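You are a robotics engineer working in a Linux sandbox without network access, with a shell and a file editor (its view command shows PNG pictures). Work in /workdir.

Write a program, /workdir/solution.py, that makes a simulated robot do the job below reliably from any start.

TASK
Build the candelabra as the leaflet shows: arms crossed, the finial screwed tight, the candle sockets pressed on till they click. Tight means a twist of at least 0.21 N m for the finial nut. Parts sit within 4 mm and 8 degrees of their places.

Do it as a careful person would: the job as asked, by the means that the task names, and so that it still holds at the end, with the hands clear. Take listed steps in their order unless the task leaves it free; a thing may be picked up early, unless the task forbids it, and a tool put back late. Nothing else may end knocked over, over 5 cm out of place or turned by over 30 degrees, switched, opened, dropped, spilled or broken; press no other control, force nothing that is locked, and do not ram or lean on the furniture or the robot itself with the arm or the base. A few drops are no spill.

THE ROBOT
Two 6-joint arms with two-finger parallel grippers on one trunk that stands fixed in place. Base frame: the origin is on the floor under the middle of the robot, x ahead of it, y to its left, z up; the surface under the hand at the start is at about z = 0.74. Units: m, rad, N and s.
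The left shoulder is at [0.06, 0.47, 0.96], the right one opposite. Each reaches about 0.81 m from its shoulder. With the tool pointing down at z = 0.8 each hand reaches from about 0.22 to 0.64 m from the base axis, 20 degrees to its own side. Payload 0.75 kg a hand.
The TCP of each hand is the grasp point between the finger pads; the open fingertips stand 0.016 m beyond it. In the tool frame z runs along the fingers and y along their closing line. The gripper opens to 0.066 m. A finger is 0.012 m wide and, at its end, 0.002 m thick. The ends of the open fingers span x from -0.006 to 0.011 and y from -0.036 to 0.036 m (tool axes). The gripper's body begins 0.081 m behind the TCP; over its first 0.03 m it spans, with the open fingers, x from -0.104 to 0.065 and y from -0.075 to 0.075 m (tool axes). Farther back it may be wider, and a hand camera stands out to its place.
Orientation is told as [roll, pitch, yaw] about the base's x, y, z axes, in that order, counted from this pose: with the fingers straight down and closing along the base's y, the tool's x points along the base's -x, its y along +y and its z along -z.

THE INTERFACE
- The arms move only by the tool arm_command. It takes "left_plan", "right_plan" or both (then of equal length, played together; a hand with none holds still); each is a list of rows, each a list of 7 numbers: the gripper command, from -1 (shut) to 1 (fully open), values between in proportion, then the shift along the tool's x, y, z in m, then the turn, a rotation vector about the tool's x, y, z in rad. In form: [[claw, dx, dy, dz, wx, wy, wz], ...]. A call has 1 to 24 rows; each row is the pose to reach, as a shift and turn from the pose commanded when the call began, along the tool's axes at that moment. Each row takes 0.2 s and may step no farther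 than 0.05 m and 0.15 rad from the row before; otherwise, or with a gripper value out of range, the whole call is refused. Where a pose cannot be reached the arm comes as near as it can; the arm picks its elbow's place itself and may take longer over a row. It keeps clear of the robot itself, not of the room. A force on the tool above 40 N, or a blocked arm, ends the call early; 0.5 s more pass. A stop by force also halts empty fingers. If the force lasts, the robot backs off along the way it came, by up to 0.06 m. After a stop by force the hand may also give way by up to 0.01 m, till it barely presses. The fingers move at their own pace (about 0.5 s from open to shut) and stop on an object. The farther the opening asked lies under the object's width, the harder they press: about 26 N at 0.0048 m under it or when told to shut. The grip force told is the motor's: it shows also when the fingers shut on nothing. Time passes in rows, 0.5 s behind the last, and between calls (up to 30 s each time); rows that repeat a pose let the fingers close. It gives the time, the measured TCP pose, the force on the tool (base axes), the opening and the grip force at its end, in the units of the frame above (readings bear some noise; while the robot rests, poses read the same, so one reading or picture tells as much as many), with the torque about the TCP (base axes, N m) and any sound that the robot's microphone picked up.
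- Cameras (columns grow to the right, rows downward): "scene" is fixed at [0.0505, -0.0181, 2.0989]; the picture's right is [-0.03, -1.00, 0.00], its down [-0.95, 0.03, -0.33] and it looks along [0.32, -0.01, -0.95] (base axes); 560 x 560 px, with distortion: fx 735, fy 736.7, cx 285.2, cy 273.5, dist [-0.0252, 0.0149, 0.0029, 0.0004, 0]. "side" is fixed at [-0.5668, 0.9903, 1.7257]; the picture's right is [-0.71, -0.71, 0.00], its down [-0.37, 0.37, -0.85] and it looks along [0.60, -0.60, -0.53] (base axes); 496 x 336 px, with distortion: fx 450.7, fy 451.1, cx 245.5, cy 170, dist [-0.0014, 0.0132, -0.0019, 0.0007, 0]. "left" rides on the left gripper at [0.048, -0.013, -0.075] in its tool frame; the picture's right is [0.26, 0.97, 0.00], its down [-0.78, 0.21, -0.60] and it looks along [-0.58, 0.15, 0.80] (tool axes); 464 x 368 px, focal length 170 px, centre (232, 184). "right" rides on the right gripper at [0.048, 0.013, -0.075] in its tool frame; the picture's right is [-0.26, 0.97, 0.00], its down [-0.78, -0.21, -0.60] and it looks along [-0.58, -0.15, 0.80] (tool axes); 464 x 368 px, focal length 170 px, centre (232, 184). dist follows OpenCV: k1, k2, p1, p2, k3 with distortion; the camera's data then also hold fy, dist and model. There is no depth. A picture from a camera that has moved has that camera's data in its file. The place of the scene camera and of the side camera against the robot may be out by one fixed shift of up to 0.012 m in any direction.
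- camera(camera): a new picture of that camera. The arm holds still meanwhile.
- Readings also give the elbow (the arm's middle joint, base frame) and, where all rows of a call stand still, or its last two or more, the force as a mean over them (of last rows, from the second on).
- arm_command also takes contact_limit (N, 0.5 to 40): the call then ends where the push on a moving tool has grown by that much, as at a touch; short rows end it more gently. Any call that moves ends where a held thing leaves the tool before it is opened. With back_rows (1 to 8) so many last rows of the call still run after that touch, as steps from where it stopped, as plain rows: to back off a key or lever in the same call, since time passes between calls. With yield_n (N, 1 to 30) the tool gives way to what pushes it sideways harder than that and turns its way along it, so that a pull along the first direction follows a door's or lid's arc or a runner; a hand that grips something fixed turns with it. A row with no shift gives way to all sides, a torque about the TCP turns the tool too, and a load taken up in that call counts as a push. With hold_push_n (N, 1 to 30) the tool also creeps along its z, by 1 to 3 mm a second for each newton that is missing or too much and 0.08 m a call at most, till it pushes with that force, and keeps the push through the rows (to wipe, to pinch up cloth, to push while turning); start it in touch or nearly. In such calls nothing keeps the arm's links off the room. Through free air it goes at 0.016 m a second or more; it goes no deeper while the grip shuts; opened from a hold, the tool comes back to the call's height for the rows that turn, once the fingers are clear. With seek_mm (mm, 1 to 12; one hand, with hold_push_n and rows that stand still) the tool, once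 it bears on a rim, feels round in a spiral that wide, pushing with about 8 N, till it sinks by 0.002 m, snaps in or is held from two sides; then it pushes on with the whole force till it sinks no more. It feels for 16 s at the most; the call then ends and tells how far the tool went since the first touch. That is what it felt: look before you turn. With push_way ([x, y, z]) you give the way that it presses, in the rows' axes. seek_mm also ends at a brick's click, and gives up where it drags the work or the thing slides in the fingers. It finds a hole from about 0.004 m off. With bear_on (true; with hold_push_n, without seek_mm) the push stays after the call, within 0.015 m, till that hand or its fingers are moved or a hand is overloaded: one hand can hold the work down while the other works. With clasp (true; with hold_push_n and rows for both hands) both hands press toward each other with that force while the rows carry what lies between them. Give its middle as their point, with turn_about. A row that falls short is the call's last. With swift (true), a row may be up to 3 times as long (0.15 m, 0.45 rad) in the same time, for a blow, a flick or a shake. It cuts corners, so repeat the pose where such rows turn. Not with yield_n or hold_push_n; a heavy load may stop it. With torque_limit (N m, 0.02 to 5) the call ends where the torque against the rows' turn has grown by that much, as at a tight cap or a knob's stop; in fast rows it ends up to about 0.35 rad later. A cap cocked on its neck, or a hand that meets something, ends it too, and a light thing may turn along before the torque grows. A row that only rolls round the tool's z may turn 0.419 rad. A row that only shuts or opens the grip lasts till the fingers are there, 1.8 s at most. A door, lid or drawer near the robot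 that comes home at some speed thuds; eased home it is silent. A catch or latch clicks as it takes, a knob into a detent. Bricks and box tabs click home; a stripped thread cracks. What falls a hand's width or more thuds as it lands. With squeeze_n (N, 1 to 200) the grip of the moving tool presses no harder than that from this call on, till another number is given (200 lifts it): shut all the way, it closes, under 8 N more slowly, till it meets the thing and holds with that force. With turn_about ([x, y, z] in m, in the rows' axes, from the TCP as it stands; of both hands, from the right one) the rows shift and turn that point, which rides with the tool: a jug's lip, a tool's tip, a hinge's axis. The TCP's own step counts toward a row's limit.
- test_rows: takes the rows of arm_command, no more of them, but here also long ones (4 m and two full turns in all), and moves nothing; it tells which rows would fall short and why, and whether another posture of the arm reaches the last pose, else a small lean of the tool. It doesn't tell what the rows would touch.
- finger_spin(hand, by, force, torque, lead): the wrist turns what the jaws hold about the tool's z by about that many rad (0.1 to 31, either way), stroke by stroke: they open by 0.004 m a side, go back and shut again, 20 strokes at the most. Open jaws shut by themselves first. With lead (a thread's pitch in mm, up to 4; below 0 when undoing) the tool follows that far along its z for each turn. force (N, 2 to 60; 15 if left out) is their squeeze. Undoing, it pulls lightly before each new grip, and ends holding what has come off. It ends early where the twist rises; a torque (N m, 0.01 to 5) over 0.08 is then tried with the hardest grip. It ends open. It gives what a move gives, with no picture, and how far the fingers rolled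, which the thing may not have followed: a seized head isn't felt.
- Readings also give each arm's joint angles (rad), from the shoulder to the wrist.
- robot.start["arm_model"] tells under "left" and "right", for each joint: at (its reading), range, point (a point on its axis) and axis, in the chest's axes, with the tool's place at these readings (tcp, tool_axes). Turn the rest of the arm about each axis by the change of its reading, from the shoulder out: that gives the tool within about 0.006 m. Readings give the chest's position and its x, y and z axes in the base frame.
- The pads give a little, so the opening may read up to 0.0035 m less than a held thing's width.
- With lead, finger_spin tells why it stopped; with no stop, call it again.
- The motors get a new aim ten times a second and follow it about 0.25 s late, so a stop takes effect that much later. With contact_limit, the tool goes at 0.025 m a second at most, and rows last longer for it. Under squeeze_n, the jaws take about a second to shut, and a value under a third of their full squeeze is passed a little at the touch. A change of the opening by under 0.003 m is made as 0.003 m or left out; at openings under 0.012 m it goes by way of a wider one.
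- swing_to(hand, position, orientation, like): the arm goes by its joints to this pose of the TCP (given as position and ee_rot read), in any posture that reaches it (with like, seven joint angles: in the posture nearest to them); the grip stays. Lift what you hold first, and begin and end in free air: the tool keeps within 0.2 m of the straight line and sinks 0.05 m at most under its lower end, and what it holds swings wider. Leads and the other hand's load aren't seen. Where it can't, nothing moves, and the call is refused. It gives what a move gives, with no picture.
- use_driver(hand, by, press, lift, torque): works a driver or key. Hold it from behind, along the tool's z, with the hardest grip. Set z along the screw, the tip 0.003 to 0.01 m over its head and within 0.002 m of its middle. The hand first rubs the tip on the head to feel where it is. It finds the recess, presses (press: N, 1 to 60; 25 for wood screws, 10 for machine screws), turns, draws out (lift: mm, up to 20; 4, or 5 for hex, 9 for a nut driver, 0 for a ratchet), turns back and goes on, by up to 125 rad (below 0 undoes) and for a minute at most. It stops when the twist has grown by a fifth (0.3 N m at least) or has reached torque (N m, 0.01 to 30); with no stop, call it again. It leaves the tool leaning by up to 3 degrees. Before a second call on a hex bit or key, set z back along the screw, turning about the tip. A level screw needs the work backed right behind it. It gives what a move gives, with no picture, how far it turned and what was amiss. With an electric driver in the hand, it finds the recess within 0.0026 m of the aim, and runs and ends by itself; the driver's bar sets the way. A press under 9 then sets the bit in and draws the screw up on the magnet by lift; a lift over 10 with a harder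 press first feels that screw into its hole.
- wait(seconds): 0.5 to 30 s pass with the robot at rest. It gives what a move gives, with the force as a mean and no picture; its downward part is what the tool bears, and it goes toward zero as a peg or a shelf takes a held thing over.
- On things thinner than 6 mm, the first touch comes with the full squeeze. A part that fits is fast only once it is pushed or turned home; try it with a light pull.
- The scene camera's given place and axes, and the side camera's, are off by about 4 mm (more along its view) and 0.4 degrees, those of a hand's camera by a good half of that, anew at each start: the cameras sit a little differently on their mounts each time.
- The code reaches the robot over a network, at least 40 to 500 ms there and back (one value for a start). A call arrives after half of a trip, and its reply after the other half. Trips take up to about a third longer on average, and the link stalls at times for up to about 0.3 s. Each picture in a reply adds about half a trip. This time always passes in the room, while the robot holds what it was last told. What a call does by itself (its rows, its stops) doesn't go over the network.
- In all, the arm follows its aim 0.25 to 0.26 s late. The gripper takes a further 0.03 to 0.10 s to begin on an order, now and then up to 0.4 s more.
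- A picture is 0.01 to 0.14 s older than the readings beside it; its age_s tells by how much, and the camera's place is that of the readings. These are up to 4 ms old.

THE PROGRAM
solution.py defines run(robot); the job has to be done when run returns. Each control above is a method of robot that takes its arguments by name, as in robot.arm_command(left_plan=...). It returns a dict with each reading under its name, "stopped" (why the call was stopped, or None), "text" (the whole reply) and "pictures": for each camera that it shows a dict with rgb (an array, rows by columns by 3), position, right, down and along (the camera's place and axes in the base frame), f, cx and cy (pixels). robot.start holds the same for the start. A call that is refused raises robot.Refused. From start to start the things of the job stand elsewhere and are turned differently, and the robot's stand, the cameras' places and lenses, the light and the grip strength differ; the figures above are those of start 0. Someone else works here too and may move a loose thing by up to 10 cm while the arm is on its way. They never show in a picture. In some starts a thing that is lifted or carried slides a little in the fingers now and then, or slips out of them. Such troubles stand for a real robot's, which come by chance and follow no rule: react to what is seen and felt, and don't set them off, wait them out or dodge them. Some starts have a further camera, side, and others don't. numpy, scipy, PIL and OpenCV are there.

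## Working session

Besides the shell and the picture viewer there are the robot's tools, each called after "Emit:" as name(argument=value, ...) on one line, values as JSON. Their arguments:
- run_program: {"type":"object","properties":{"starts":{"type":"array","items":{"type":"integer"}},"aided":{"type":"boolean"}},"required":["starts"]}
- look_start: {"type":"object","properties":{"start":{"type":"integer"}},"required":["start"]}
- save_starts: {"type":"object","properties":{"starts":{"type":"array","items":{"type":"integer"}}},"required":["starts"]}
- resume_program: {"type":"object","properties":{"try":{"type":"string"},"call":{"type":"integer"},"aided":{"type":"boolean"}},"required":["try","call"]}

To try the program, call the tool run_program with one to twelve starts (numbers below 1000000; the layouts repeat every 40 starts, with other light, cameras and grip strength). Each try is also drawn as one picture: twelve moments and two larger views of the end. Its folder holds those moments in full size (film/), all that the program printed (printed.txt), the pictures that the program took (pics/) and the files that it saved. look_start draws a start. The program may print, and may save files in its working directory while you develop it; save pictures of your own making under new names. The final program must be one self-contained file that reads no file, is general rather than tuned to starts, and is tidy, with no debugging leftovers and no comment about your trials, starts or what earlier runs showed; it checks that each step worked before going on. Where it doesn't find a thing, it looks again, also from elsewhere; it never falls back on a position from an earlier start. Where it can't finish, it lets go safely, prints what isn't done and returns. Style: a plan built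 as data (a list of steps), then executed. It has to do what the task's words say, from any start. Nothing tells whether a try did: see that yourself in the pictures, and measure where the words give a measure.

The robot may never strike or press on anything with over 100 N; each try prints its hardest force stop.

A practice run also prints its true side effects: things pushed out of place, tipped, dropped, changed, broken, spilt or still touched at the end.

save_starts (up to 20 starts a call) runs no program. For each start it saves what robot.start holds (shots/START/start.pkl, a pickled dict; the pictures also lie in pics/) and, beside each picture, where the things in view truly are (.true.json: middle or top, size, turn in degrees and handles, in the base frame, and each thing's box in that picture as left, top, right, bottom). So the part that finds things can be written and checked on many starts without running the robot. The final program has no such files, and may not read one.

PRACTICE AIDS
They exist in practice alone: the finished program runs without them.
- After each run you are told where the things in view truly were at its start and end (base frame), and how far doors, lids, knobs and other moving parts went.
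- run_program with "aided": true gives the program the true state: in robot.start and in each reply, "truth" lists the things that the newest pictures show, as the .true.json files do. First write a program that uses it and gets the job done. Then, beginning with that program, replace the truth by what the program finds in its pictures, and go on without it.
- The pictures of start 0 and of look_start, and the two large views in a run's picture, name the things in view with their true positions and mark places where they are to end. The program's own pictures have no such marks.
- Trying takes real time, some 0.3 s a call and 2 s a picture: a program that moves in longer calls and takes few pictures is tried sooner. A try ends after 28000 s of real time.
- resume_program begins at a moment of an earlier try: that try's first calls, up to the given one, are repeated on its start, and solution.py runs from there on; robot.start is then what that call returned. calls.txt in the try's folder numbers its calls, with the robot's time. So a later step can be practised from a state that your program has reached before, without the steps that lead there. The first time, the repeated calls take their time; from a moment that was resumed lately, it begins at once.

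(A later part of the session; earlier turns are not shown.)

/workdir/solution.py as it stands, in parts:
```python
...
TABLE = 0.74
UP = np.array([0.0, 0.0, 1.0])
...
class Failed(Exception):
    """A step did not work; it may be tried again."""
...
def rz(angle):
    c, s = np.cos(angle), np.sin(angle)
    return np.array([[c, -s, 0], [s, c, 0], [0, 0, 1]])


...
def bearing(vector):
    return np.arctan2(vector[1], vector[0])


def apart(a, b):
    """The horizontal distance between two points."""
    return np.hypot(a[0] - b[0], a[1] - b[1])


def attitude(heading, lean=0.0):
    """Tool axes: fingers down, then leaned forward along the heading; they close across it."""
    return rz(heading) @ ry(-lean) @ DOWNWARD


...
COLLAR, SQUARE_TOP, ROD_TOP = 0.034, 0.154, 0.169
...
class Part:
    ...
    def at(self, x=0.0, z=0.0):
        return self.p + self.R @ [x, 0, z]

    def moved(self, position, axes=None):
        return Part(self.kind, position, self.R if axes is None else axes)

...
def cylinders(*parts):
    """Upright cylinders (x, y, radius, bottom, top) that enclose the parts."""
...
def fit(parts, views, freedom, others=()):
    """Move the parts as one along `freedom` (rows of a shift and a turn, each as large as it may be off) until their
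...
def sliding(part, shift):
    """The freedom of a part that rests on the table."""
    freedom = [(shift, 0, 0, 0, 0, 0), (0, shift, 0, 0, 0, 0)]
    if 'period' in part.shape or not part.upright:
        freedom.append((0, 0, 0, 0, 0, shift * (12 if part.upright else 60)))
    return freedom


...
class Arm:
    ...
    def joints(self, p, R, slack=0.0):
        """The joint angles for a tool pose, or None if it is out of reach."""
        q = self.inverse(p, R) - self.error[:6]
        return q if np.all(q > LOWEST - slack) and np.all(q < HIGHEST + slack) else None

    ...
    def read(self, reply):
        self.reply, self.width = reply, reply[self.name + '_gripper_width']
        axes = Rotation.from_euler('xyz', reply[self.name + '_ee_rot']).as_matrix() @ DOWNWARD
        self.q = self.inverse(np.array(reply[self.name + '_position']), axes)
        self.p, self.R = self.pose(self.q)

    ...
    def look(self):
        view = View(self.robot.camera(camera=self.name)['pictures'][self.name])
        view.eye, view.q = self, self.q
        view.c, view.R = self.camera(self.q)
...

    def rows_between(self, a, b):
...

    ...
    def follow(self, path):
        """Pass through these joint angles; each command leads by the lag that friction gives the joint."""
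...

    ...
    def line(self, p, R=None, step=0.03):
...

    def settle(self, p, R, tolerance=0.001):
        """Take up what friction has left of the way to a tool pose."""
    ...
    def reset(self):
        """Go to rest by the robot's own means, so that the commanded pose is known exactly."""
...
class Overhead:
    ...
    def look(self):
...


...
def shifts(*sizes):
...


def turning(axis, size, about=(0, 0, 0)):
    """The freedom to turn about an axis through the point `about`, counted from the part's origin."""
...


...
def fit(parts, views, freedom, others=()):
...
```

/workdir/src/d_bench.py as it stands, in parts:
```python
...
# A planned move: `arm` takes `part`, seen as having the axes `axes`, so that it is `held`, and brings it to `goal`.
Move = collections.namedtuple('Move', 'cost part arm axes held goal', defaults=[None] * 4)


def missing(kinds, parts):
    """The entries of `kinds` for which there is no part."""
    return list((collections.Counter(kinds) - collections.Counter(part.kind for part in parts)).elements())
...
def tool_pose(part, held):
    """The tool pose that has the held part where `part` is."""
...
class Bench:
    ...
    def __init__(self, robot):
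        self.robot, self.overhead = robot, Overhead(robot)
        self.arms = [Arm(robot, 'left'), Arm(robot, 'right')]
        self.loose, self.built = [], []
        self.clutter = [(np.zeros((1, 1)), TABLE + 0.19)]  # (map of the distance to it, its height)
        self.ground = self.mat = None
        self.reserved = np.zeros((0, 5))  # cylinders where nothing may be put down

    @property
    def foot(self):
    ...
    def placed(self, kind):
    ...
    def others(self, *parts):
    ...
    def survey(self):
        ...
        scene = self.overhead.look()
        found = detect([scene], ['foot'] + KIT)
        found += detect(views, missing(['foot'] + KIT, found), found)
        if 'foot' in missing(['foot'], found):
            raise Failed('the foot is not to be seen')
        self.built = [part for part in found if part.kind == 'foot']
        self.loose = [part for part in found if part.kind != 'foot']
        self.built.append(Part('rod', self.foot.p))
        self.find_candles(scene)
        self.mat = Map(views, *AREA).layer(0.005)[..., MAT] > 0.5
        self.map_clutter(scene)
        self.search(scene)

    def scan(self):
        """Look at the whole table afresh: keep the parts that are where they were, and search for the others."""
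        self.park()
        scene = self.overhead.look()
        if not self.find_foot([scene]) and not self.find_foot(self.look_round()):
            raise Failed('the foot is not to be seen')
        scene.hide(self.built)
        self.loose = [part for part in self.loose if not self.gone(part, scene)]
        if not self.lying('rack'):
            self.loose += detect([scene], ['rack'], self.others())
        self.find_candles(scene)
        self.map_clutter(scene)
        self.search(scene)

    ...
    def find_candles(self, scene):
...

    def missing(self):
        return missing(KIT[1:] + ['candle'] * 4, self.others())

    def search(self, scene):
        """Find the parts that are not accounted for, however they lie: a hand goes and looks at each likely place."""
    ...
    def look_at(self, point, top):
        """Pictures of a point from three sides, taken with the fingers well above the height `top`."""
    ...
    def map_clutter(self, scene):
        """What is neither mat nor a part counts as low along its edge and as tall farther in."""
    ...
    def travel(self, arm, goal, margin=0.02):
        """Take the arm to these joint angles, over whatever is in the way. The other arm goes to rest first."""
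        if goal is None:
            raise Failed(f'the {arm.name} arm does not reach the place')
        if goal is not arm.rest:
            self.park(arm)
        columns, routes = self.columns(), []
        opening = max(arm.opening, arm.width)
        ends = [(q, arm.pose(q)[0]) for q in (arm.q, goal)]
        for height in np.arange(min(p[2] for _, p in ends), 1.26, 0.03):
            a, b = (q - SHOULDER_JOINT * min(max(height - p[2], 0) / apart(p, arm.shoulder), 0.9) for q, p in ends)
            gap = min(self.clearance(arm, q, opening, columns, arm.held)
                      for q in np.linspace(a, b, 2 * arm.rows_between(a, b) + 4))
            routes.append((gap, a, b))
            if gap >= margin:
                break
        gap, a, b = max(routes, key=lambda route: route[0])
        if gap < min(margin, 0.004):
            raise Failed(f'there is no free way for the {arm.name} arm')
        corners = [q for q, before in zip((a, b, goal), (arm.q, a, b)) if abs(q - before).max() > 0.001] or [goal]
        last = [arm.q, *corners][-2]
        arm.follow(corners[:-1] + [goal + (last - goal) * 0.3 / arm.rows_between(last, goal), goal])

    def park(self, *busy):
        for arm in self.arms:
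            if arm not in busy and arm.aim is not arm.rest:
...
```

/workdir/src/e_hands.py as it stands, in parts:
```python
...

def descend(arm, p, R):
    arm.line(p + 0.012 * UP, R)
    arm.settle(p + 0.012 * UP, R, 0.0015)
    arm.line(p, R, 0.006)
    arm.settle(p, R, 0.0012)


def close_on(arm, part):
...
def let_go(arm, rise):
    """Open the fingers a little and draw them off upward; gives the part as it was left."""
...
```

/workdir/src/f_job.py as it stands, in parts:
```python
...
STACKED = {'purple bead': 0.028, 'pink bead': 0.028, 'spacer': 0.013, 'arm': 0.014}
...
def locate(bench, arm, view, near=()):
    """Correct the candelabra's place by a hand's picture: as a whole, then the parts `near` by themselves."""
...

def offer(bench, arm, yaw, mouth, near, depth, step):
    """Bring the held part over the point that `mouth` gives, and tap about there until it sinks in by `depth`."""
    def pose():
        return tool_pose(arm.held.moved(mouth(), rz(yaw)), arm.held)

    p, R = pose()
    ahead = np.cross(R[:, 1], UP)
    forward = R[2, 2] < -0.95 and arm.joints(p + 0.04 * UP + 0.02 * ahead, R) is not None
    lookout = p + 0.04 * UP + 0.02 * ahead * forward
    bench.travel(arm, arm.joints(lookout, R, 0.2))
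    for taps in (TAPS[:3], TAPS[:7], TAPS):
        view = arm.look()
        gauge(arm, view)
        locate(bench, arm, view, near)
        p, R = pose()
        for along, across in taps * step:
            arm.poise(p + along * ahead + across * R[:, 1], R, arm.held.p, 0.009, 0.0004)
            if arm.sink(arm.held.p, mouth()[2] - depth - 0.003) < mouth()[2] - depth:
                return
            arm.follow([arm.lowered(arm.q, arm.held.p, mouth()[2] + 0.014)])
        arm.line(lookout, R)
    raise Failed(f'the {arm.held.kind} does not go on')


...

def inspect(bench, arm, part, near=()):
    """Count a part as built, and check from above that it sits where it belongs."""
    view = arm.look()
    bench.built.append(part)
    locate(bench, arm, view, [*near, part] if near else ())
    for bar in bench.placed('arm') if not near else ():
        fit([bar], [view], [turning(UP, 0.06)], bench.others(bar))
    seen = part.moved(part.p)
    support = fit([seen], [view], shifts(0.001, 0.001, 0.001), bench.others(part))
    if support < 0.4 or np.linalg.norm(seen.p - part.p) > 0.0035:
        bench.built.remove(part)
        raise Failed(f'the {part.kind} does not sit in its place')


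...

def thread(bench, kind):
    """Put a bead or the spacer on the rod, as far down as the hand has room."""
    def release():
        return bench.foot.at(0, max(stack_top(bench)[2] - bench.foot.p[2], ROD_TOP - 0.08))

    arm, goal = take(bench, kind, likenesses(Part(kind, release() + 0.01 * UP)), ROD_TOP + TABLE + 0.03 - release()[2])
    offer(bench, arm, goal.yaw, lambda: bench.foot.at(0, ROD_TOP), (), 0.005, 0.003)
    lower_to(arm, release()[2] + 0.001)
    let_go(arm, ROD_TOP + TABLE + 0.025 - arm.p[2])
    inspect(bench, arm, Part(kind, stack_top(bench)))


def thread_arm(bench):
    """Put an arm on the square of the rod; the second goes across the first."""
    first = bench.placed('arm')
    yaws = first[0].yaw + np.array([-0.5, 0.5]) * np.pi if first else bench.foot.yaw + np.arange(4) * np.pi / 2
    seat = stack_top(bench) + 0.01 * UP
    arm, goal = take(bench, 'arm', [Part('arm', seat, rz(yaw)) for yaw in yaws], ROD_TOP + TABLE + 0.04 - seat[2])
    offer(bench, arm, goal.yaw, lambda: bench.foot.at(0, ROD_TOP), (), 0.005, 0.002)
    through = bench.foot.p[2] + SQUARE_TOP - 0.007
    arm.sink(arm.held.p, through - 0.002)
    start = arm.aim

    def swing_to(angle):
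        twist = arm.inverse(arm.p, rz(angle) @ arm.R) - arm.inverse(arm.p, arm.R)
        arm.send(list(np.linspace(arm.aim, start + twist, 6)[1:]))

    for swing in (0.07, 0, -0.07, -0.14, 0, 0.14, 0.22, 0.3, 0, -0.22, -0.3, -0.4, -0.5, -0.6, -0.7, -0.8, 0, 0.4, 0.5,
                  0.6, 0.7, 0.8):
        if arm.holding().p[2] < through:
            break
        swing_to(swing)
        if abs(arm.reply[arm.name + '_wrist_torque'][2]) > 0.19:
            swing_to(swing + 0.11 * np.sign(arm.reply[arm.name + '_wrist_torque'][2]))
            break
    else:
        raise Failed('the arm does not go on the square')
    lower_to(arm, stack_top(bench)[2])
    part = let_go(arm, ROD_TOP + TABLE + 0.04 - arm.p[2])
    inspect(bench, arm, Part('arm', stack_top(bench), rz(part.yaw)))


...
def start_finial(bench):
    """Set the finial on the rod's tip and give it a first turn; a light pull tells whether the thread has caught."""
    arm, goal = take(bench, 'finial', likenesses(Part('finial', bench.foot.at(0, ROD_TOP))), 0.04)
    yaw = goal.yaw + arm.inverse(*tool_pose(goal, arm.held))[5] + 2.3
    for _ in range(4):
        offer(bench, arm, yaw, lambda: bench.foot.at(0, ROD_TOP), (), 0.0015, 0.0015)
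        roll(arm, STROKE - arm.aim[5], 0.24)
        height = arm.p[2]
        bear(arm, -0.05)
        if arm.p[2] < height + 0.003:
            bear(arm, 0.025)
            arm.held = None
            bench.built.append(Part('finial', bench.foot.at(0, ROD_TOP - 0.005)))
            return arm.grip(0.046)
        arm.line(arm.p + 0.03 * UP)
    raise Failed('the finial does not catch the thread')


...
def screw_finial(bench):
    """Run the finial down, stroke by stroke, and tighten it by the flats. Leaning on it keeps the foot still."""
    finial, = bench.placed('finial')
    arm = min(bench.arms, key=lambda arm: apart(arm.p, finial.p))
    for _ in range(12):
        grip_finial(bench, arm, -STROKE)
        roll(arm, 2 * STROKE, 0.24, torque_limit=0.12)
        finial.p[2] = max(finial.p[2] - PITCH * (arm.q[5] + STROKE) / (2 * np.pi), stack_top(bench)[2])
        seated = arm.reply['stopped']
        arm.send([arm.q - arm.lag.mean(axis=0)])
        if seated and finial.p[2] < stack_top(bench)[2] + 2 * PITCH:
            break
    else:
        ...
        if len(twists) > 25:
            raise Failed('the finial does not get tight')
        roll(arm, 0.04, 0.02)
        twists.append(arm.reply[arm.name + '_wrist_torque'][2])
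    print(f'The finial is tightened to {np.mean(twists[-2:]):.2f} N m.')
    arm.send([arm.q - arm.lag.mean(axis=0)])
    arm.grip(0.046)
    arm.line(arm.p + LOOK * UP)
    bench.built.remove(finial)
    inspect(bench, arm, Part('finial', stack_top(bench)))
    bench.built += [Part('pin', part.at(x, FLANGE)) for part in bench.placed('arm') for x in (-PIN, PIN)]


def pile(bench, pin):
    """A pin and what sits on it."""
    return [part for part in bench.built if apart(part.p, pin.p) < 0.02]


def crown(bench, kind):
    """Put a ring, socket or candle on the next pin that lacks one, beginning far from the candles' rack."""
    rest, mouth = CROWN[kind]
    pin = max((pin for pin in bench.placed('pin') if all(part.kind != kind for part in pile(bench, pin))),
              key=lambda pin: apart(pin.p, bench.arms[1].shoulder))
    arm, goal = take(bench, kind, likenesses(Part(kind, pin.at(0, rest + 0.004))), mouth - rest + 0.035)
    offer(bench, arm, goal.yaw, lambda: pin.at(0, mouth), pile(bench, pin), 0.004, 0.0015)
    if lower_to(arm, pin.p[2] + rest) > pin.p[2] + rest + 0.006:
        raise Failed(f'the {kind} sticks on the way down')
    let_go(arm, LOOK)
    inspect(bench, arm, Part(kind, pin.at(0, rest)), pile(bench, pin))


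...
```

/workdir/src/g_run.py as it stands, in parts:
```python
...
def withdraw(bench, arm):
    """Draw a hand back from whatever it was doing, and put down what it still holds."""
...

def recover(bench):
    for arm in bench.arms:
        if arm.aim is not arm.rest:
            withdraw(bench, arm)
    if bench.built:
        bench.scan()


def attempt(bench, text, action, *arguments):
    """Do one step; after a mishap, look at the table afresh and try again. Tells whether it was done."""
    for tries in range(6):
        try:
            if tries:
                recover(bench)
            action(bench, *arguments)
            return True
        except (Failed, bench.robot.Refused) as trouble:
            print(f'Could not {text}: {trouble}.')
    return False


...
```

```bash
cd /workdir; python - <<'E'
import re
def sub(f,a,b,n=1):
    s=open(f).read(); assert s.count(a)>=1,(f,a); assert n==0 or s.count(a)==n,(f,a,s.count(a)); open(f,'w').write(s.replace(a,b))
d='src/d_bench.py'; e='src/e_hands.py'; f='src/f_job.py'; g='src/g_run.py'
sub(d,"""Move = collections.namedtuple('Move', 'cost part arm axes held goal', defaults=[None] * 4)
""","""Move = collections.namedtuple('Move', 'cost part arm axes held goal', defaults=[None] * 4)

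# A part's place on the candelabra: it has to find its way in at the height `mouth` over `base`, and ends at `rest`.
Place = collections.namedtuple('Place', 'base rest mouth')
""")
sub(d,"""        self.reserved = np.zeros((0, 5))  # cylinders where nothing may be put down
""","""        self.reserved = np.zeros((0, 5))  # cylinders where nothing may be put down
        self.due = None  # (kind, yaw, Place) of the part that is being put in its place
""")
sub(d,'''        """Look at the whole table afresh: keep the parts that are where they were, and search for the others."""
''','''        """Look at the whole table afresh: keep the parts that are where they were, and search for the others.
        Tells whether the part that was due has turned out to sit in its place."""
''')
sub(d,"""        self.find_candles(scene)
        self.map_clutter(scene)
        self.search(scene)

    def gone""","""        self.find_candles(scene)
        self.map_clutter(scene)
        seated = self.due and self.due[0] in self.missing() and self.find_due(*self.due)
        self.due = None
        self.search(scene)
        return seated

    def gone""")
sub(d,"""    def missing(self):
""",'''    def find_due(self, kind, yaw, place):
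        """Whether a part that left the hand over its place sits there. One that sticks higher up counts as loose."""
        parts = [Part(kind, place.base.at(0, z), rz(yaw)) for z in np.arange(place.rest, place.mouth + 0.003, 0.003)]
        views = self.look_at(parts[0].middle, cylinders(parts[-1])[:, 4].max() - 0.015)
        support, part = max(((fit([part], views, sliding(part, 0.002) + [np.r_[0.0015 * UP, 0, 0, 0]], self.others()), part)
                             for part in parts), key=lambda entry: entry[0])
        seated = part.p[2] < place.base.p[2] + place.rest + 0.004
        if support > 0.55:
            (self.built if seated else self.loose).append(part)
        return support > 0.55 and seated

    def missing(self):
''')
sub(d,"""        arm.follow(corners[:-1] + [goal + (last - goal) * 0.3 / arm.rows_between(last, goal), goal])
""","""        arm.follow(corners[:-1] + [goal + (last - goal) * 0.3 / arm.rows_between(last, goal), goal])
        if abs(arm.q - arm.aim - arm.lag.mean(axis=0)).max() > 0.03:
            arm.reset(arm.aim)
""")
sub(e,"""    arm.line(p, R, 0.006)
    arm.settle(p, R, 0.0012)
""","""    arm.line(p, R, 0.006)
""")
sub(e,"""    descend(arm, p, R)
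    close_on(arm, part)
""","""    descend(arm, p, R)
    arm.settle(p, R, 0.0012)
    close_on(arm, part)
""")
sub(f,'''def offer(bench, arm, yaw, mouth, near, depth, step):
    """Bring the held part over the point that `mouth` gives, and tap about there until it sinks in by `depth`."""
    def pose():
        return tool_pose(arm.held.moved(mouth(), rz(yaw)), arm.held)

    p, R = pose()
''','''def pile(bench, base):
    """A pin and what sits on it; nothing for any other base."""
    return [part for part in bench.built if apart(part.p, base.p) < 0.02 and base.kind == 'pin']


def offer(bench, arm, yaw, place, depth, step):
    """Bring the held part over its place, and tap about there until it sinks in by `depth`."""
    def mouth():
        return place.base.at(0, place.mouth)

    def pose():
        return tool_pose(arm.held.moved(mouth(), rz(yaw)), arm.held)

    bench.due = arm.held.kind, yaw, place
    p, R = pose()
''')
sub(f,"        locate(bench, arm, view, near)\n        p, R = pose()","        locate(bench, arm, view, pile(bench, place.base))\n        p, R = pose()")
s=open(f).read()
a=s.index("def inspect("); b=s.index("def thread(")
s=s[:a]+'''def check(bench, arm, part, near=()):
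    """Make sure from above that a part of the candelabra sits where it belongs."""
    view = arm.look()
    locate(bench, arm, view, near)
    for bar in bench.placed('arm') if not near else ():
        fit([bar], [view], [turning(UP, 0.06)], bench.others(bar))
    seen = part.moved(part.p)
    if fit([seen], [view], shifts(0.001, 0.001, 0.001), bench.others(part)) < 0.4 or \\
            np.linalg.norm(seen.p - part.p) > 0.0035:
        raise Failed(f'the {part.kind} does not sit in its place')


def inspect(bench, arm, yaw=0.0):
    """Count the part that was due as built, if it passes the check."""
    kind, _, place = bench.due
    bench.built.append(Part(kind, place.base.at(0, place.rest), rz(yaw)))
    try:
        check(bench, arm, bench.built[-1], pile(bench, place.base))
    except Failed:
        bench.built.pop()
        raise
    bench.due = None


def on_rod(bench):
    """The next place on the rod."""
    return Place(bench.foot, COLLAR + sum(STACKED.get(part.kind, 0) for part in bench.built), ROD_TOP)


def stack_top(bench):
    return bench.foot.at(0, on_rod(bench).rest)


'''+s[b:]
open(f,'w').write(s)
sub(f,"""        return bench.foot.at(0, max(stack_top(bench)[2] - bench.foot.p[2], ROD_TOP - 0.08))
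""","""        return bench.foot.at(0, max(on_rod(bench).rest, ROD_TOP - 0.08))
""")
sub(f,"lambda: bench.foot.at(0, ROD_TOP), (), ","on_rod(bench), ",3)
sub(f,"    inspect(bench, arm, Part(kind, stack_top(bench)))\n","    inspect(bench, arm)\n")
sub(f,"""    part = let_go(arm, ROD_TOP + TABLE + 0.04 - arm.p[2])
    inspect(bench, arm, Part('arm', stack_top(bench), rz(part.yaw)))
""","""    inspect(bench, arm, let_go(arm, ROD_TOP + TABLE + 0.04 - arm.p[2]).yaw)
""")
sub(f,"""            arm.held = None
            bench.built.append(Part('finial'""","""            arm.held = bench.due = None
            bench.built.append(Part('finial'""")
sub(f,"""    arm = min(bench.arms, key=lambda arm: apart(arm.p, finial.p))
""","""    arm = min(bench.arms, key=lambda arm: (arm.aim is arm.rest, apart(arm.shoulder, finial.p)))
    if arm.aim is arm.rest:
        arm.opening = 0.046
        bench.travel(arm, arm.joints(finial.at(0, 0.065), attitude(bearing(finial.p - arm.shoulder)), 0.1))
""")
sub(f,"""    bench.built.remove(finial)
    inspect(bench, arm, Part('finial', stack_top(bench)))
""","""    finial.p = stack_top(bench)
    check(bench, arm, finial)
""")
sub(f,'''def pile(bench, pin):
    """A pin and what sits on it."""
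    return [part for part in bench.built if apart(part.p, pin.p) < 0.02]


''','')
sub(f,"lambda: pin.at(0, mouth), pile(bench, pin), 0.004, 0.0015)","Place(pin, rest, mouth), 0.004, 0.0015)")
sub(f,"    inspect(bench, arm, Part(kind, pin.at(0, rest)), pile(bench, pin))\n","    inspect(bench, arm)\n")
sub(f,'''def pile(bench, base):
    """A pin and what sits on it; nothing for any other base."""
    return [part for part in bench.built if apart(part.p, base.p) < 0.02 and base.kind == 'pin']
''','''def pile(bench, base):
    """The pin at this base, if there is one, and what sits on it."""
    return [part for part in bench.built if apart(part.p, base.p) < 0.02 and base is not bench.foot]
''')
sub(g,"""def recover(bench):
    for arm in bench.arms:
        if arm.aim is not arm.rest:
            withdraw(bench, arm)
    if bench.built:
        bench.scan()
""",'''def recover(bench):
    """Clear the hands and look at the table afresh; tells whether the step has turned out to be done."""
    for arm in bench.arms:
        if arm.aim is not arm.rest:
            withdraw(bench, arm)
    return bench.built and bench.scan()
''')
sub(g,'''    """Do one step; after a mishap, look at the table afresh and try again. Tells whether it was done."""''','''    """Do one step, again if need be; tells whether it was done."""''')
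sub(g,"""            if tries:
                recover(bench)
            action(bench, *arguments)
""","""            if not (tries and recover(bench)):
                action(bench, *arguments)
""")
E
cat mk.py; ./mk.py dev; python -c "import ast;ast.parse(open('solution.py').read())"; python -m pyflakes solution.py 2>/dev/null | head
```

```text
#!/usr/bin/env python
# mk.py final | mk.py dev [stop=N] [from=runs/NNN_startS:step] [extra=dev/x.py]
import sys,glob,pickle,zlib,base64
src=''.join(open(f).read() for f in sorted(glob.glob('/workdir/src/[a-z]_*.py')))
o=dict(a.split('=') for a in sys.argv[2:])
if sys.argv[1]=='dev':
    res,first='',0
    if 'from' in o:
        d,first=o['from'].split(':');first=int(first);S=pickle.load(open(d+'/log.pkl','rb'))['states'][first]
        res=base64.b64encode(zlib.compress(pickle.dumps(S))).decode();print('resume at call',S['n'],len(res))
    if 'extra' in o: src+='\n'+open(o['extra']).read()
    src+='\nSTOP=%s\nFIRST=%d\nRESUME=%r\n'%(o.get('stop',0),first,res)+open('/workdir/dev/wrap.py').read()
open('/workdir/solution.py','w').write(src);compile(src,'s','exec')
```

Emit:
run_program(starts=[1,2,4,5,6,7,8,9], aided=true)

```text
start 1: the program ran to its end; ended at 1468 s after 810 calls; force stops 0; side effects: none; picture: runs/046_start1/film.png
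truly, at the start (base frame, m): candelabra foot middle [0.41, 0.08, 0.824], turned 0.0 degrees; faceted bead middle [0.484, 0.395, 0.754], turned -125.0 degrees; gem spacer middle [0.469, 0.318, 0.746], turned -137.0 degrees; faceted bead middle [0.338, 0.32, 0.754], turned 118.0 degrees; candelabra arm middle [0.45, 0.218, 0.763], turned 12.0 degrees; faceted bead middle [0.603, 0.321, 0.754], turned -28.0 degrees; candelabra arm middle [0.625, 0.172, 0.763], turned -74.0 degrees; drip ring middle [0.375, -0.216, 0.747], turned -56.0 degrees; taper candle middle [0.509, -0.074, 0.8], turned -82.0 degrees; drip ring middle [0.552, 0.014, 0.747], turned -15.0 degrees; taper candle middle [0.516, -0.126, 0.8], turned -82.0 degrees; drip ring middle [0.603, -0.324, 0.747], turned 118.0 degrees; taper candle middle [0.523, -0.177, 0.8], turned -82.0 degrees; drip ring middle [0.424, -0.069, 0.747], turned 70.0 degrees; taper candle middle [0.53, -0.229, 0.8], turned -82.0 degrees; finial nut middle [0.622, 0.461, 0.755], turned 16.0 degrees
truly, at the end (base frame, m): candelabra foot middle [0.326, 0.001, 0.824], turned 16.0 degrees; faceted bead middle [0.326, 0.001, 0.788], turned -44.0 degrees; gem spacer middle [0.325, 0.002, 0.808], turned -105.0 degrees; faceted bead middle [0.325, 0.001, 0.829], turned -148.0 degrees; candelabra arm middle [0.326, 0.002, 0.866], turned -75.0 degrees; faceted bead middle [0.326, 0.002, 0.871], turned -47.0 degrees; candelabra arm middle [0.326, 0.001, 0.908], turned -166.0 degrees; drip ring middle [0.418, 0.024, 0.924], turned -176.0 degrees; taper candle middle [0.351, -0.09, 0.949], turned -62.0 degrees; drip ring middle [0.351, -0.09, 0.882], turned 56.0 degrees; taper candle middle [0.233, -0.022, 0.991], turned -72.0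 degrees; drip ring middle [0.301, 0.094, 0.882], turned 169.0 degrees; taper candle middle [0.418, 0.024, 0.991], turned -133.0 degrees; drip ring middle [0.234, -0.021, 0.924], turned 60.0 degrees; taper candle middle [0.3, 0.093, 0.949], turned -132.0 degrees; finial nut middle [0.326, 0.001, 0.921], turned -134.0 degrees
[410 734s] The finial is tightened to 0.38 N m.
[810 1467s] The candelabra is built.
[807 1458s] == step 26 take the hands away real 650
end real 652

start 2: the program ran to its end; ended at 1443 s after 893 calls; force stops 0; side effects: none; picture: runs/046_start2/film.png
truly, at the start (base frame, m): candelabra foot middle [0.467, 0.036, 0.824], turned 14.0 degrees; faceted bead middle [0.255, 0.111, 0.754], turned -116.0 degrees; gem spacer middle [0.263, 0.404, 0.746], turned 35.0 degrees; faceted bead middle [0.282, 0.321, 0.754], turned -112.0 degrees; candelabra arm middle [0.443, 0.189, 0.763], turned -175.0 degrees; faceted bead middle [0.556, 0.431, 0.754], turned 73.0 degrees; candelabra arm middle [0.456, 0.291, 0.763], turned -24.0 degrees; drip ring middle [0.294, -0.373, 0.747], turned 151.0 degrees; taper candle middle [0.493, -0.103, 0.8], turned -106.0 degrees; drip ring middle [0.359, -0.199, 0.747], turned 53.0 degrees; taper candle middle [0.479, -0.153, 0.8], turned -106.0 degrees; drip ring middle [0.64, -0.22, 0.747], turned 6.0 degrees; taper candle middle [0.464, -0.203, 0.8], turned -106.0 degrees; drip ring middle [0.594, -0.359, 0.747], turned -87.0 degrees; taper candle middle [0.45, -0.253, 0.8], turned -106.0 degrees; finial nut middle [0.367, 0.462, 0.755], turned -134.0 degrees
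truly, at the end (base frame, m): candelabra foot middle [0.3, 0.023, 0.824], turned 16.0 degrees; faceted bead middle [0.3, 0.024, 0.871], turned 87.0 degrees; gem spacer middle [0.3, 0.023, 0.808], turned 121.0 degrees; faceted bead middle [0.3, 0.024, 0.829], turned 3.0 degrees; candelabra arm middle [0.3, 0.023, 0.908], turned 109.0 degrees; faceted bead middle [0.3, 0.024, 0.788], turned 126.0 degrees; candelabra arm middle [0.3, 0.023, 0.866], turned -163.0 degrees; drip ring middle [0.39, 0.052, 0.882], turned -13.0 degrees; taper candle middle [0.209, -0.005, 0.949], turned -76.0 degrees; drip ring middle [0.209, -0.005, 0.882], turned -17.0 degrees; taper candle middle [0.331, -0.067, 0.991], turned -75.0 degrees; drip ring middle [0.332, -0.066, 0.924], turned 51.0 degrees; taper candle middle [0.39, 0.051, 0.949], turned -166.0 degrees; drip ring middle [0.268, 0.113, 0.924], turned -61.0 degrees; taper candle middle [0.269, 0.113, 0.991], turned -164.0 degrees; finial nut middle [0.3, 0.023, 0.921], turned -40.0 degrees
[245 387s]   ! arm_command ['heard: thud', 'stopped in row 10 (left hand): the held thing left the tool; the commanded pose is now the measured one']
[245 387s] Could not start the finial on its thread: the left arm stopped: stopped in row 10 (left hand): the held thing left the tool; the commanded 
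[416 682s] The finial is tightened to 0.40 N m.
[681 1100s] Could not press socket 3 until it clicks: the socket does not click.
[709 1149s] Could not press socket 3 until it clicks: the socket does not click.
[735 1196s] Could not press socket 3 until it clicks: the socket does not click.
[893 1443s] The candelabra is built.
[890 1434s] == step 26 take the hands away real 662
end real 664

start 4: the program ran to its end; ended at 1097 s after 589 calls; force stops 1, the hardest at 40 N; side effects: none; picture: runs/046_start4/film.png
truly, at the start (base frame, m): candelabra foot middle [0.283, -0.046, 0.824], turned 148.0 degrees; faceted bead middle [0.479, 0.354, 0.754], turned -112.0 degrees; gem spacer middle [0.414, 0.12, 0.746], turned 135.0 degrees; faceted bead middle [0.298, 0.282, 0.754], turned 45.0 degrees; candelabra arm middle [0.294, 0.212, 0.763], turned 173.0 degrees; faceted bead middle [0.403, 0.362, 0.754], turned 107.0 degrees; candelabra arm middle [0.466, 0.279, 0.763], turned -176.0 degrees; drip ring middle [0.352, -0.22, 0.747], turned 56.0 degrees; taper candle middle [0.448, -0.089, 0.8], turned -94.0 degrees; drip ring middle [0.243, 0.102, 0.747], turned -95.0 degrees; taper candle middle [0.445, -0.14, 0.8], turned -94.0 degrees; drip ring middle [0.536, -0.111, 0.747], turned 87.0 degrees; taper candle middle [0.441, -0.192, 0.8], turned -94.0 degrees; drip ring middle [0.241, -0.406, 0.747], turned -111.0 degrees; taper candle middle [0.437, -0.244, 0.8], turned -94.0 degrees; finial nut middle [0.565, 0.427, 0.755], turned 50.0 degrees
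truly, at the end (base frame, m): candelabra foot middle [0.294, -0.029, 0.824], turned 154.0 degrees; faceted bead middle [0.294, -0.029, 0.788], turned -32.0 degrees; gem spacer middle [0.293, -0.028, 0.808], turned 115.0 degrees; faceted bead middle [0.294, -0.028, 0.829], turned 135.0 degrees; candelabra arm middle [0.293, -0.028, 0.908], turned -27.0 degrees; faceted bead middle [0.293, -0.029, 0.871], turned 176.0 degrees; candelabra arm middle [0.293, -0.028, 0.866], turned -117.0 degrees; drip ring middle [0.378, -0.071, 0.924], turned -155.0 degrees; taper candle middle [0.448, -0.089, 0.8], turned -94.0 degrees; drip ring middle [0.336, 0.057, 0.882], turned 156.0 degrees; taper candle middle [0.445, -0.14, 0.8], turned -94.0 degrees; drip ring middle [0.536, -0.111, 0.747], turned 87.0 degrees; taper candle middle [0.441, -0.192, 0.8], turned -94.0 degrees; drip ring middle [0.241, -0.406, 0.747], turned -111.0 degrees; taper candle middle [0.437, -0.244, 0.8], turned -94.0 degrees; finial nut middle [0.294, -0.029, 0.921], turned 27.0 degrees
[555 1028s]   ! arm_command ["right hand out of reach, approached as far as the arm can: row 1 (row 1: the arm would meet the robot's body; short by 0
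[556 1029s]   ! arm_command ["right hand out of reach, approached as far as the arm can: row 1 (row 1: the arm would meet the robot's body; short by 0
[558 1033s]   ! arm_command ["right hand out of reach, approached as far as the arm can: row 2 (row 2: the arm would meet the robot's body; short by 0
[559 1034s]   ! arm_command ["right hand out of reach, approached as far as the arm can: row 1 (row 1: the arm would meet the robot's body; short by 0
[560 1035s]   ! arm_command ["right hand out of reach, approached as far as the arm can: row 1 (row 1: the arm would meet the robot's body; short by 0
[561 1037s] Could not put on drip ring 3: the fingers did not close on the ring.
[573 1068s]   ! arm_command ["right hand out of reach, approached as far as the arm can: row 1 (row 1: the arm would meet the robot's body; short by 0
[574 1069s]   ! arm_command ["right hand out of reach, approached as far as the arm can: row 1 (row 1: the arm would meet the robot's body; short by 0
[575 1070s]   ! arm_command ["right hand out of reach, approached as far as the arm can: row 1 (row 1: the arm would meet the robot's body; short by 0
[576 1071s]   ! arm_command ["right hand out of reach, approached as far as the arm can: row 1 (row 1: the arm would meet the robot's body; short by 0
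[578 1075s]   ! arm_command ["right hand out of reach, approached as far as the arm can: row 2 (row 2: the arm would meet the robot's body; short by 0
[579 1076s]   ! arm_command ["right hand out of reach, approached as far as the arm can: row 1 (row 1: the arm would meet the robot's body; short by 0
[580 1077s]   ! arm_command ["right hand out of reach, approached as far as the arm can: row 1 (row 1: the arm would meet the robot's body; short by 0
[581 1078s] Could not put on drip ring 3: the fingers did not close on the ring.
[569 1055s] == step 12 put on drip ring 3 real 439
end real 450

start 5: the program ran to its end; ended at 1550 s after 1011 calls; force stops 0; side effects: none; picture: runs/046_start5/film.png
truly, at the start (base frame, m): candelabra foot middle [0.445, 0.118, 0.824], turned 93.0 degrees; faceted bead middle [0.502, 0.438, 0.754], turned 172.0 degrees; gem spacer middle [0.323, 0.169, 0.746], turned 111.0 degrees; faceted bead middle [0.425, 0.47, 0.754], turned -32.0 degrees; candelabra arm middle [0.437, 0.247, 0.763], turned 0.0 degrees; faceted bead middle [0.414, 0.394, 0.754], turned 161.0 degrees; candelabra arm middle [0.553, 0.31, 0.763], turned 6.0 degrees; drip ring middle [0.317, -0.024, 0.747], turned 39.0 degrees; taper candle middle [0.56, -0.052, 0.8], turned -89.0 degrees; drip ring middle [0.663, -0.244, 0.747], turned 68.0 degrees; taper candle middle [0.562, -0.104, 0.8], turned -89.0 degrees; drip ring middle [0.622, 0.178, 0.747], turned -23.0 degrees; taper candle middle [0.563, -0.156, 0.8], turned -89.0 degrees; drip ring middle [0.637, 0.074, 0.747], turned 17.0 degrees; taper candle middle [0.564, -0.208, 0.8], turned -89.0 degrees; finial nut middle [0.334, 0.361, 0.755], turned -109.0 degrees
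truly, at the end (base frame, m): candelabra foot middle [0.337, 0.01, 0.824], turned 84.0 degrees; faceted bead middle [0.337, 0.009, 0.788], turned -164.0 degrees; gem spacer middle [0.337, 0.009, 0.808], turned 131.0 degrees; faceted bead middle [0.337, 0.01, 0.829], turned -51.0 degrees; candelabra arm middle [0.337, 0.01, 0.908], turned -7.0 degrees; faceted bead middle [0.337, 0.01, 0.871], turned -168.0 degrees; candelabra arm middle [0.337, 0.01, 0.866], turned -97.0 degrees; drip ring middle [0.43, -0.001, 0.924], turned -130.0 degrees; taper candle middle [0.324, -0.085, 0.949], turned -79.0 degrees; drip ring middle [0.242, 0.022, 0.924], turned 89.0 degrees; taper candle middle [0.242, 0.021, 0.991], turned -60.0 degrees; drip ring middle [0.348, 0.104, 0.882], turned -43.0 degrees; taper candle middle [0.43, -0.002, 0.991], turned -89.0 degrees; drip ring middle [0.325, -0.085, 0.882], turned 38.0 degrees; taper candle middle [0.349, 0.104, 0.949], turned -118.0 degrees; finial nut middle [0.337, 0.01, 0.921], turned 39.0 degrees
[71 121s] Could not bring the foot within reach of both hands: the socket is not where it was.
[487 752s] The finial is tightened to 0.40 N m.
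[746 1140s] Could not press socket 3 until it clicks: the socket does not click.
[774 1188s] Could not press socket 3 until it clicks: the socket does not click.
[801 1233s] Could not press socket 3 until it clicks: the socket does not click.
[828 1278s] Could not press socket 3 until it clicks: the socket does not click.
[851 1318s] Could not press socket 3 until it clicks: the socket does not click.
[1011 1550s] The candelabra is built.
[1008 1542s] == step 26 take the hands away real 710
end real 711

start 6: the program ran to its end; ended at 1200 s after 778 calls; force stops 1, the hardest at 40 N; side effects: none; picture: runs/046_start6/film.png
truly, at the start (base frame, m): candelabra foot middle [0.491, -0.027, 0.824], turned 175.0 degrees; faceted bead middle [0.575, 0.323, 0.754], turned 111.0 degrees; gem spacer middle [0.381, 0.356, 0.746], turned -124.0 degrees; faceted bead middle [0.252, 0.059, 0.754], turned -24.0 degrees; candelabra arm middle [0.426, 0.084, 0.763], turned 2.0 degrees; faceted bead middle [0.261, 0.288, 0.754], turned 49.0 degrees; candelabra arm middle [0.557, 0.21, 0.763], turned 167.0 degrees; drip ring middle [0.255, -0.081, 0.747], turned -73.0 degrees; taper candle middle [0.49, -0.177, 0.8], turned -99.0 degrees; drip ring middle [0.327, -0.469, 0.747], turned -84.0 degrees; taper candle middle [0.482, -0.228, 0.8], turned -99.0 degrees; drip ring middle [0.317, -0.263, 0.747], turned -83.0 degrees; taper candle middle [0.473, -0.279, 0.8], turned -99.0 degrees; drip ring middle [0.58, -0.254, 0.747], turned 91.0 degrees; taper candle middle [0.465, -0.33, 0.8], turned -99.0 degrees; finial nut middle [0.375, 0.221, 0.755], turned -147.0 degrees
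truly, at the end (base frame, m): candelabra foot middle [0.325, -0.017, 0.824], turned 136.0 degrees; faceted bead middle [0.324, -0.016, 0.788], turned 73.0 degrees; gem spacer middle [0.325, -0.017, 0.808], turned 66.0 degrees; faceted bead middle [0.325, -0.016, 0.829], turned -131.0 degrees; candelabra arm middle [0.325, -0.017, 0.866], turned -41.0 degrees; faceted bead middle [0.325, -0.017, 0.871], turned 169.0 degrees; candelabra arm middle [0.325, -0.017, 0.908], turned 49.0 degrees; drip ring middle [0.254, 0.045, 0.883], turned 136.0 degrees; taper candle middle [0.49, -0.177, 0.8], turned -99.0 degrees; drip ring middle [0.396, -0.079, 0.882], turned 60.0 degrees; taper candle middle [0.482, -0.228, 0.8], turned -99.0 degrees; drip ring middle [0.388, 0.055, 0.924], turned 160.0 degrees; taper candle middle [0.473, -0.279, 0.8], turned -99.0 degrees; drip ring middle [0.262, -0.088, 0.924], turned 34.0 degrees; taper candle middle [0.465, -0.33, 0.8], turned -99.0 degrees; finial nut middle [0.325, -0.017, 0.921], turned -134.0 degrees
[147 246s]   ! arm_command ['stops so far: 1, the hardest at 40 N', 'stopped in row 1 (right hand): the force on the tool passed its limit at 40 N (th
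[147 246s] Could not thread the pink bead: the right arm stopped: stopped in row 1 (right hand): the force on the tool passed its limit at 40 N (the r
[431 669s] The finial is tightened to 0.40 N m.
[631 980s] Could not press socket 2 until it clicks: the socket does not click.
[653 1018s] Could not press socket 2 until it clicks: the socket does not click.
[682 1060s] Could not press socket 2 until it clicks: the socket does not click.
[711 1103s] Could not press socket 2 until it clicks: the socket does not click.
[740 1145s] Could not press socket 2 until it clicks: the socket does not click.
[770 1188s] Could not press socket 2 until it clicks: the socket does not click.
[748 1156s] == step 17 press socket 2 until it clicks real 564
end real 588

start 7: the program ran to its end; ended at 1560 s after 944 calls; force stops 0; side effects: none; picture: runs/046_start7/film.png
truly, at the start (base frame, m): candelabra foot middle [0.406, 0.068, 0.824], turned 3.0 degrees; faceted bead middle [0.593, 0.029, 0.754], turned -136.0 degrees; gem spacer middle [0.249, 0.339, 0.746], turned 109.0 degrees; faceted bead middle [0.349, 0.345, 0.754], turned -132.0 degrees; candelabra arm middle [0.392, 0.227, 0.763], turned -164.0 degrees; faceted bead middle [0.47, 0.399, 0.754], turned -152.0 degrees; candelabra arm middle [0.35, 0.469, 0.763], turned 1.0 degrees; drip ring middle [0.261, -0.093, 0.747], turned -85.0 degrees; taper candle middle [0.47, -0.181, 0.8], turned -83.0 degrees; drip ring middle [0.271, 0.102, 0.747], turned 55.0 degrees; taper candle middle [0.476, -0.233, 0.8], turned -83.0 degrees; drip ring middle [0.38, -0.131, 0.747], turned -125.0 degrees; taper candle middle [0.482, -0.284, 0.8], turned -83.0 degrees; drip ring middle [0.383, -0.229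, 0.747], turned 25.0 degrees; taper candle middle [0.489, -0.336, 0.8], turned -83.0 degrees; finial nut middle [0.541, 0.433, 0.755], turned -149.0 degrees
truly, at the end (base frame, m): candelabra foot middle [0.299, 0.022, 0.824], turned 8.0 degrees; faceted bead middle [0.299, 0.022, 0.871], turned 97.0 degrees; gem spacer middle [0.299, 0.023, 0.808], turned -176.0 degrees; faceted bead middle [0.299, 0.023, 0.829], turned -42.0 degrees; candelabra arm middle [0.299, 0.022, 0.866], turned -172.0 degrees; faceted bead middle [0.299, 0.023, 0.788], turned -162.0 degrees; candelabra arm middle [0.299, 0.022, 0.908], turned 97.0 degrees; drip ring middle [0.311, -0.072, 0.924], turned -15.0 degrees; taper candle middle [0.311, -0.072, 0.991], turned -83.0 degrees; drip ring middle [0.286, 0.116, 0.924], turned -14.0 degrees; taper candle middle [0.205, 0.01, 0.949], turned -164.0 degrees; drip ring middle [0.205, 0.01, 0.882], turned -96.0 degrees; taper candle middle [0.393, 0.034, 0.949], turned -156.0 degrees; drip ring middle [0.393, 0.035, 0.882], turned 144.0 degrees; taper candle middle [0.286, 0.116, 0.991], turned -163.0 degrees; finial nut middle [0.299, 0.022, 0.921], turned -126.0 degrees
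[263 452s] Could not start the finial on its thread: the finial is not where it was.
[461 768s] The finial is tightened to 0.40 N m.
[944 1560s] The candelabra is built.
[941 1550s] == step 26 take the hands away real 716
end real 718

start 8: the program ran to its end; ended at 1270 s after 840 calls; force stops 0; side effects: none; picture: runs/046_start8/film.png
truly, at the start (base frame, m): candelabra foot middle [0.287, 0.05, 0.824], turned 69.0 degrees; faceted bead middle [0.504, 0.489, 0.754], turned -143.0 degrees; gem spacer middle [0.481, 0.399, 0.746], turned 70.0 degrees; faceted bead middle [0.203, 0.194, 0.754], turned 35.0 degrees; candelabra arm middle [0.459, 0.233, 0.763], turned 163.0 degrees; faceted bead middle [0.342, 0.396, 0.754], turned 146.0 degrees; candelabra arm middle [0.348, 0.32, 0.763], turned 0.0 degrees; drip ring middle [0.331, -0.229, 0.747], turned -117.0 degrees; taper candle middle [0.433, -0.068, 0.8], turned -84.0 degrees; drip ring middle [0.338, -0.132, 0.747], turned -169.0 degrees; taper candle middle [0.439, -0.12, 0.8], turned -84.0 degrees; drip ring middle [0.581, -0.176, 0.747], turned -88.0 degrees; taper candle middle [0.444, -0.171, 0.8], turned -84.0 degrees; drip ring middle [0.428, 0.027, 0.747], turned 115.0 degrees; taper candle middle [0.45, -0.223, 0.8], turned -84.0 degrees; finial nut middle [0.527, 0.328, 0.755], turned 108.0 degrees
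truly, at the end (base frame, m): candelabra foot middle [0.292, 0.035, 0.824], turned 66.0 degrees; faceted bead middle [0.291, 0.035, 0.788], turned -143.0 degrees; gem spacer middle [0.292, 0.035, 0.808], turned 139.0 degrees; faceted bead middle [0.292, 0.035, 0.829], turned 34.0 degrees; candelabra arm middle [0.292, 0.035, 0.866], turned -112.0 degrees; faceted bead middle [0.292, 0.035, 0.871], turned -61.0 degrees; candelabra arm middle [0.292, 0.035, 0.908], turned -15.0 degrees; drip ring middle [0.384, 0.011, 0.924], turned -9.0 degrees; taper candle middle [0.433, -0.068, 0.8], turned -84.0 degrees; drip ring middle [0.201, 0.059, 0.924], turned -51.0 degrees; taper candle middle [0.439, -0.12, 0.8], turned -84.0 degrees; drip ring middle [0.256, -0.053, 0.882], turned -54.0 degrees; taper candle middle [0.444, -0.171, 0.8], turned -84.0 degrees; drip ring middle [0.327, 0.123, 0.882], turned -12.0 degrees; taper candle middle [0.45, -0.223, 0.8], turned -84.0 degrees; finial nut middle [0.292, 0.035, 0.921], turned -63.0 degrees
[286 424s]   ! arm_command ['stopped in row 5 (left hand): the held thing left the tool; the commanded pose is now the measured one']
[286 424s] Could not start the finial on its thread: the left arm stopped: stopped in row 5 (left hand): the held thing left the tool; the commanded p
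[465 710s] The finial is tightened to 0.40 N m.
[697 1057s] Could not press socket 3 until it clicks: the socket does not click.
[718 1094s] Could not press socket 3 until it clicks: the socket does not click.
[727 1116s]   ! arm_command ['heard: thud']
[747 1139s] Could not press socket 3 until it clicks: the socket does not click.
[775 1178s] Could not press socket 3 until it clicks: the socket does not click.
[804 1219s] Could not press socket 3 until it clicks: the socket does not click.
[832 1259s] Could not press socket 3 until it clicks: the socket does not click.
[812 1231s] == step 19 press socket 3 until it clicks real 596
end real 616

start 9: the program ran to its end; ended at 874 s after 517 calls; force stops 0; side effects: none; picture: runs/046_start9/film.png
truly, at the start (base frame, m): candelabra foot middle [0.498, 0.084, 0.824], turned 90.0 degrees; faceted bead middle [0.36, 0.442, 0.754], turned -91.0 degrees; gem spacer middle [0.349, 0.156, 0.746], turned -29.0 degrees; faceted bead middle [0.412, 0.308, 0.754], turned -90.0 degrees; candelabra arm middle [0.377, 0.22, 0.763], turned -3.0 degrees; faceted bead middle [0.57, 0.444, 0.754], turned 24.0 degrees; candelabra arm middle [0.558, 0.36, 0.763], turned -15.0 degrees; drip ring middle [0.323, -0.117, 0.747], turned 49.0 degrees; taper candle middle [0.561, -0.034, 0.8], turned -102.0 degrees; drip ring middle [0.504, -0.36, 0.747], turned 135.0 degrees; taper candle middle [0.55, -0.085, 0.8], turned -102.0 degrees; drip ring middle [0.634, 0.062, 0.747], turned -170.0 degrees; taper candle middle [0.54, -0.136, 0.8], turned -102.0 degrees; drip ring middle [0.643, -0.072, 0.747], turned -6.0 degrees; taper candle middle [0.529, -0.187, 0.8], turned -102.0 degrees; finial nut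 middle [0.531, 0.227, 0.755], turned -70.0 degrees
truly, at the end (base frame, m): candelabra foot middle [0.33, -0.003, 0.824], turned 75.0 degrees; faceted bead middle [0.33, -0.003, 0.871], turned -23.0 degrees; gem spacer middle [0.33, -0.002, 0.808], turned 101.0 degrees; faceted bead middle [0.329, -0.002, 0.829], turned 88.0 degrees; candelabra arm middle [0.33, -0.002, 0.908], turned 163.0 degrees; faceted bead middle [0.33, -0.002, 0.788], turned -49.0 degrees; candelabra arm middle [0.329, -0.002, 0.866], turned -107.0 degrees; drip ring middle [0.357, 0.089, 0.882], turned -122.0 degrees; taper candle middle [0.561, -0.034, 0.8], turned -102.0 degrees; drip ring middle [0.421, -0.031, 0.924], turned -4.0 degrees; taper candle middle [0.55, -0.085, 0.8], turned -102.0 degrees; drip ring middle [0.238, 0.026, 0.924], turned -120.0 degrees; taper candle middle [0.54, -0.136, 0.8], turned -102.0 degrees; drip ring middle [0.643, -0.072, 0.747], turned -6.0 degrees; taper candle middle [0.529, -0.187, 0.8], turned -102.0 degrees; finial nut middle [0.33, -0.003, 0.921], turned 37.0 degrees
[199 342s] Could not thread the second arm across the first: the arm is not where it was.
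[415 702s] The finial is tightened to 0.39 N m.
[504 855s] Could not put on drip ring 4: there is no way to move the ring.
[512 868s] Could not put on drip ring 4: there is no way to move the ring.
[513 868s] Could not put on drip ring 4: there is no way to move the ring.
[514 868s] Could not put on drip ring 4: there is no way to move the ring.
[515 868s] Could not put on drip ring 4: there is no way to move the ring.
[516 868s] Could not put on drip ring 4: there is no way to move the ring.
[516 868s] == step 13 put on drip ring 4 real 399
end real 401
```

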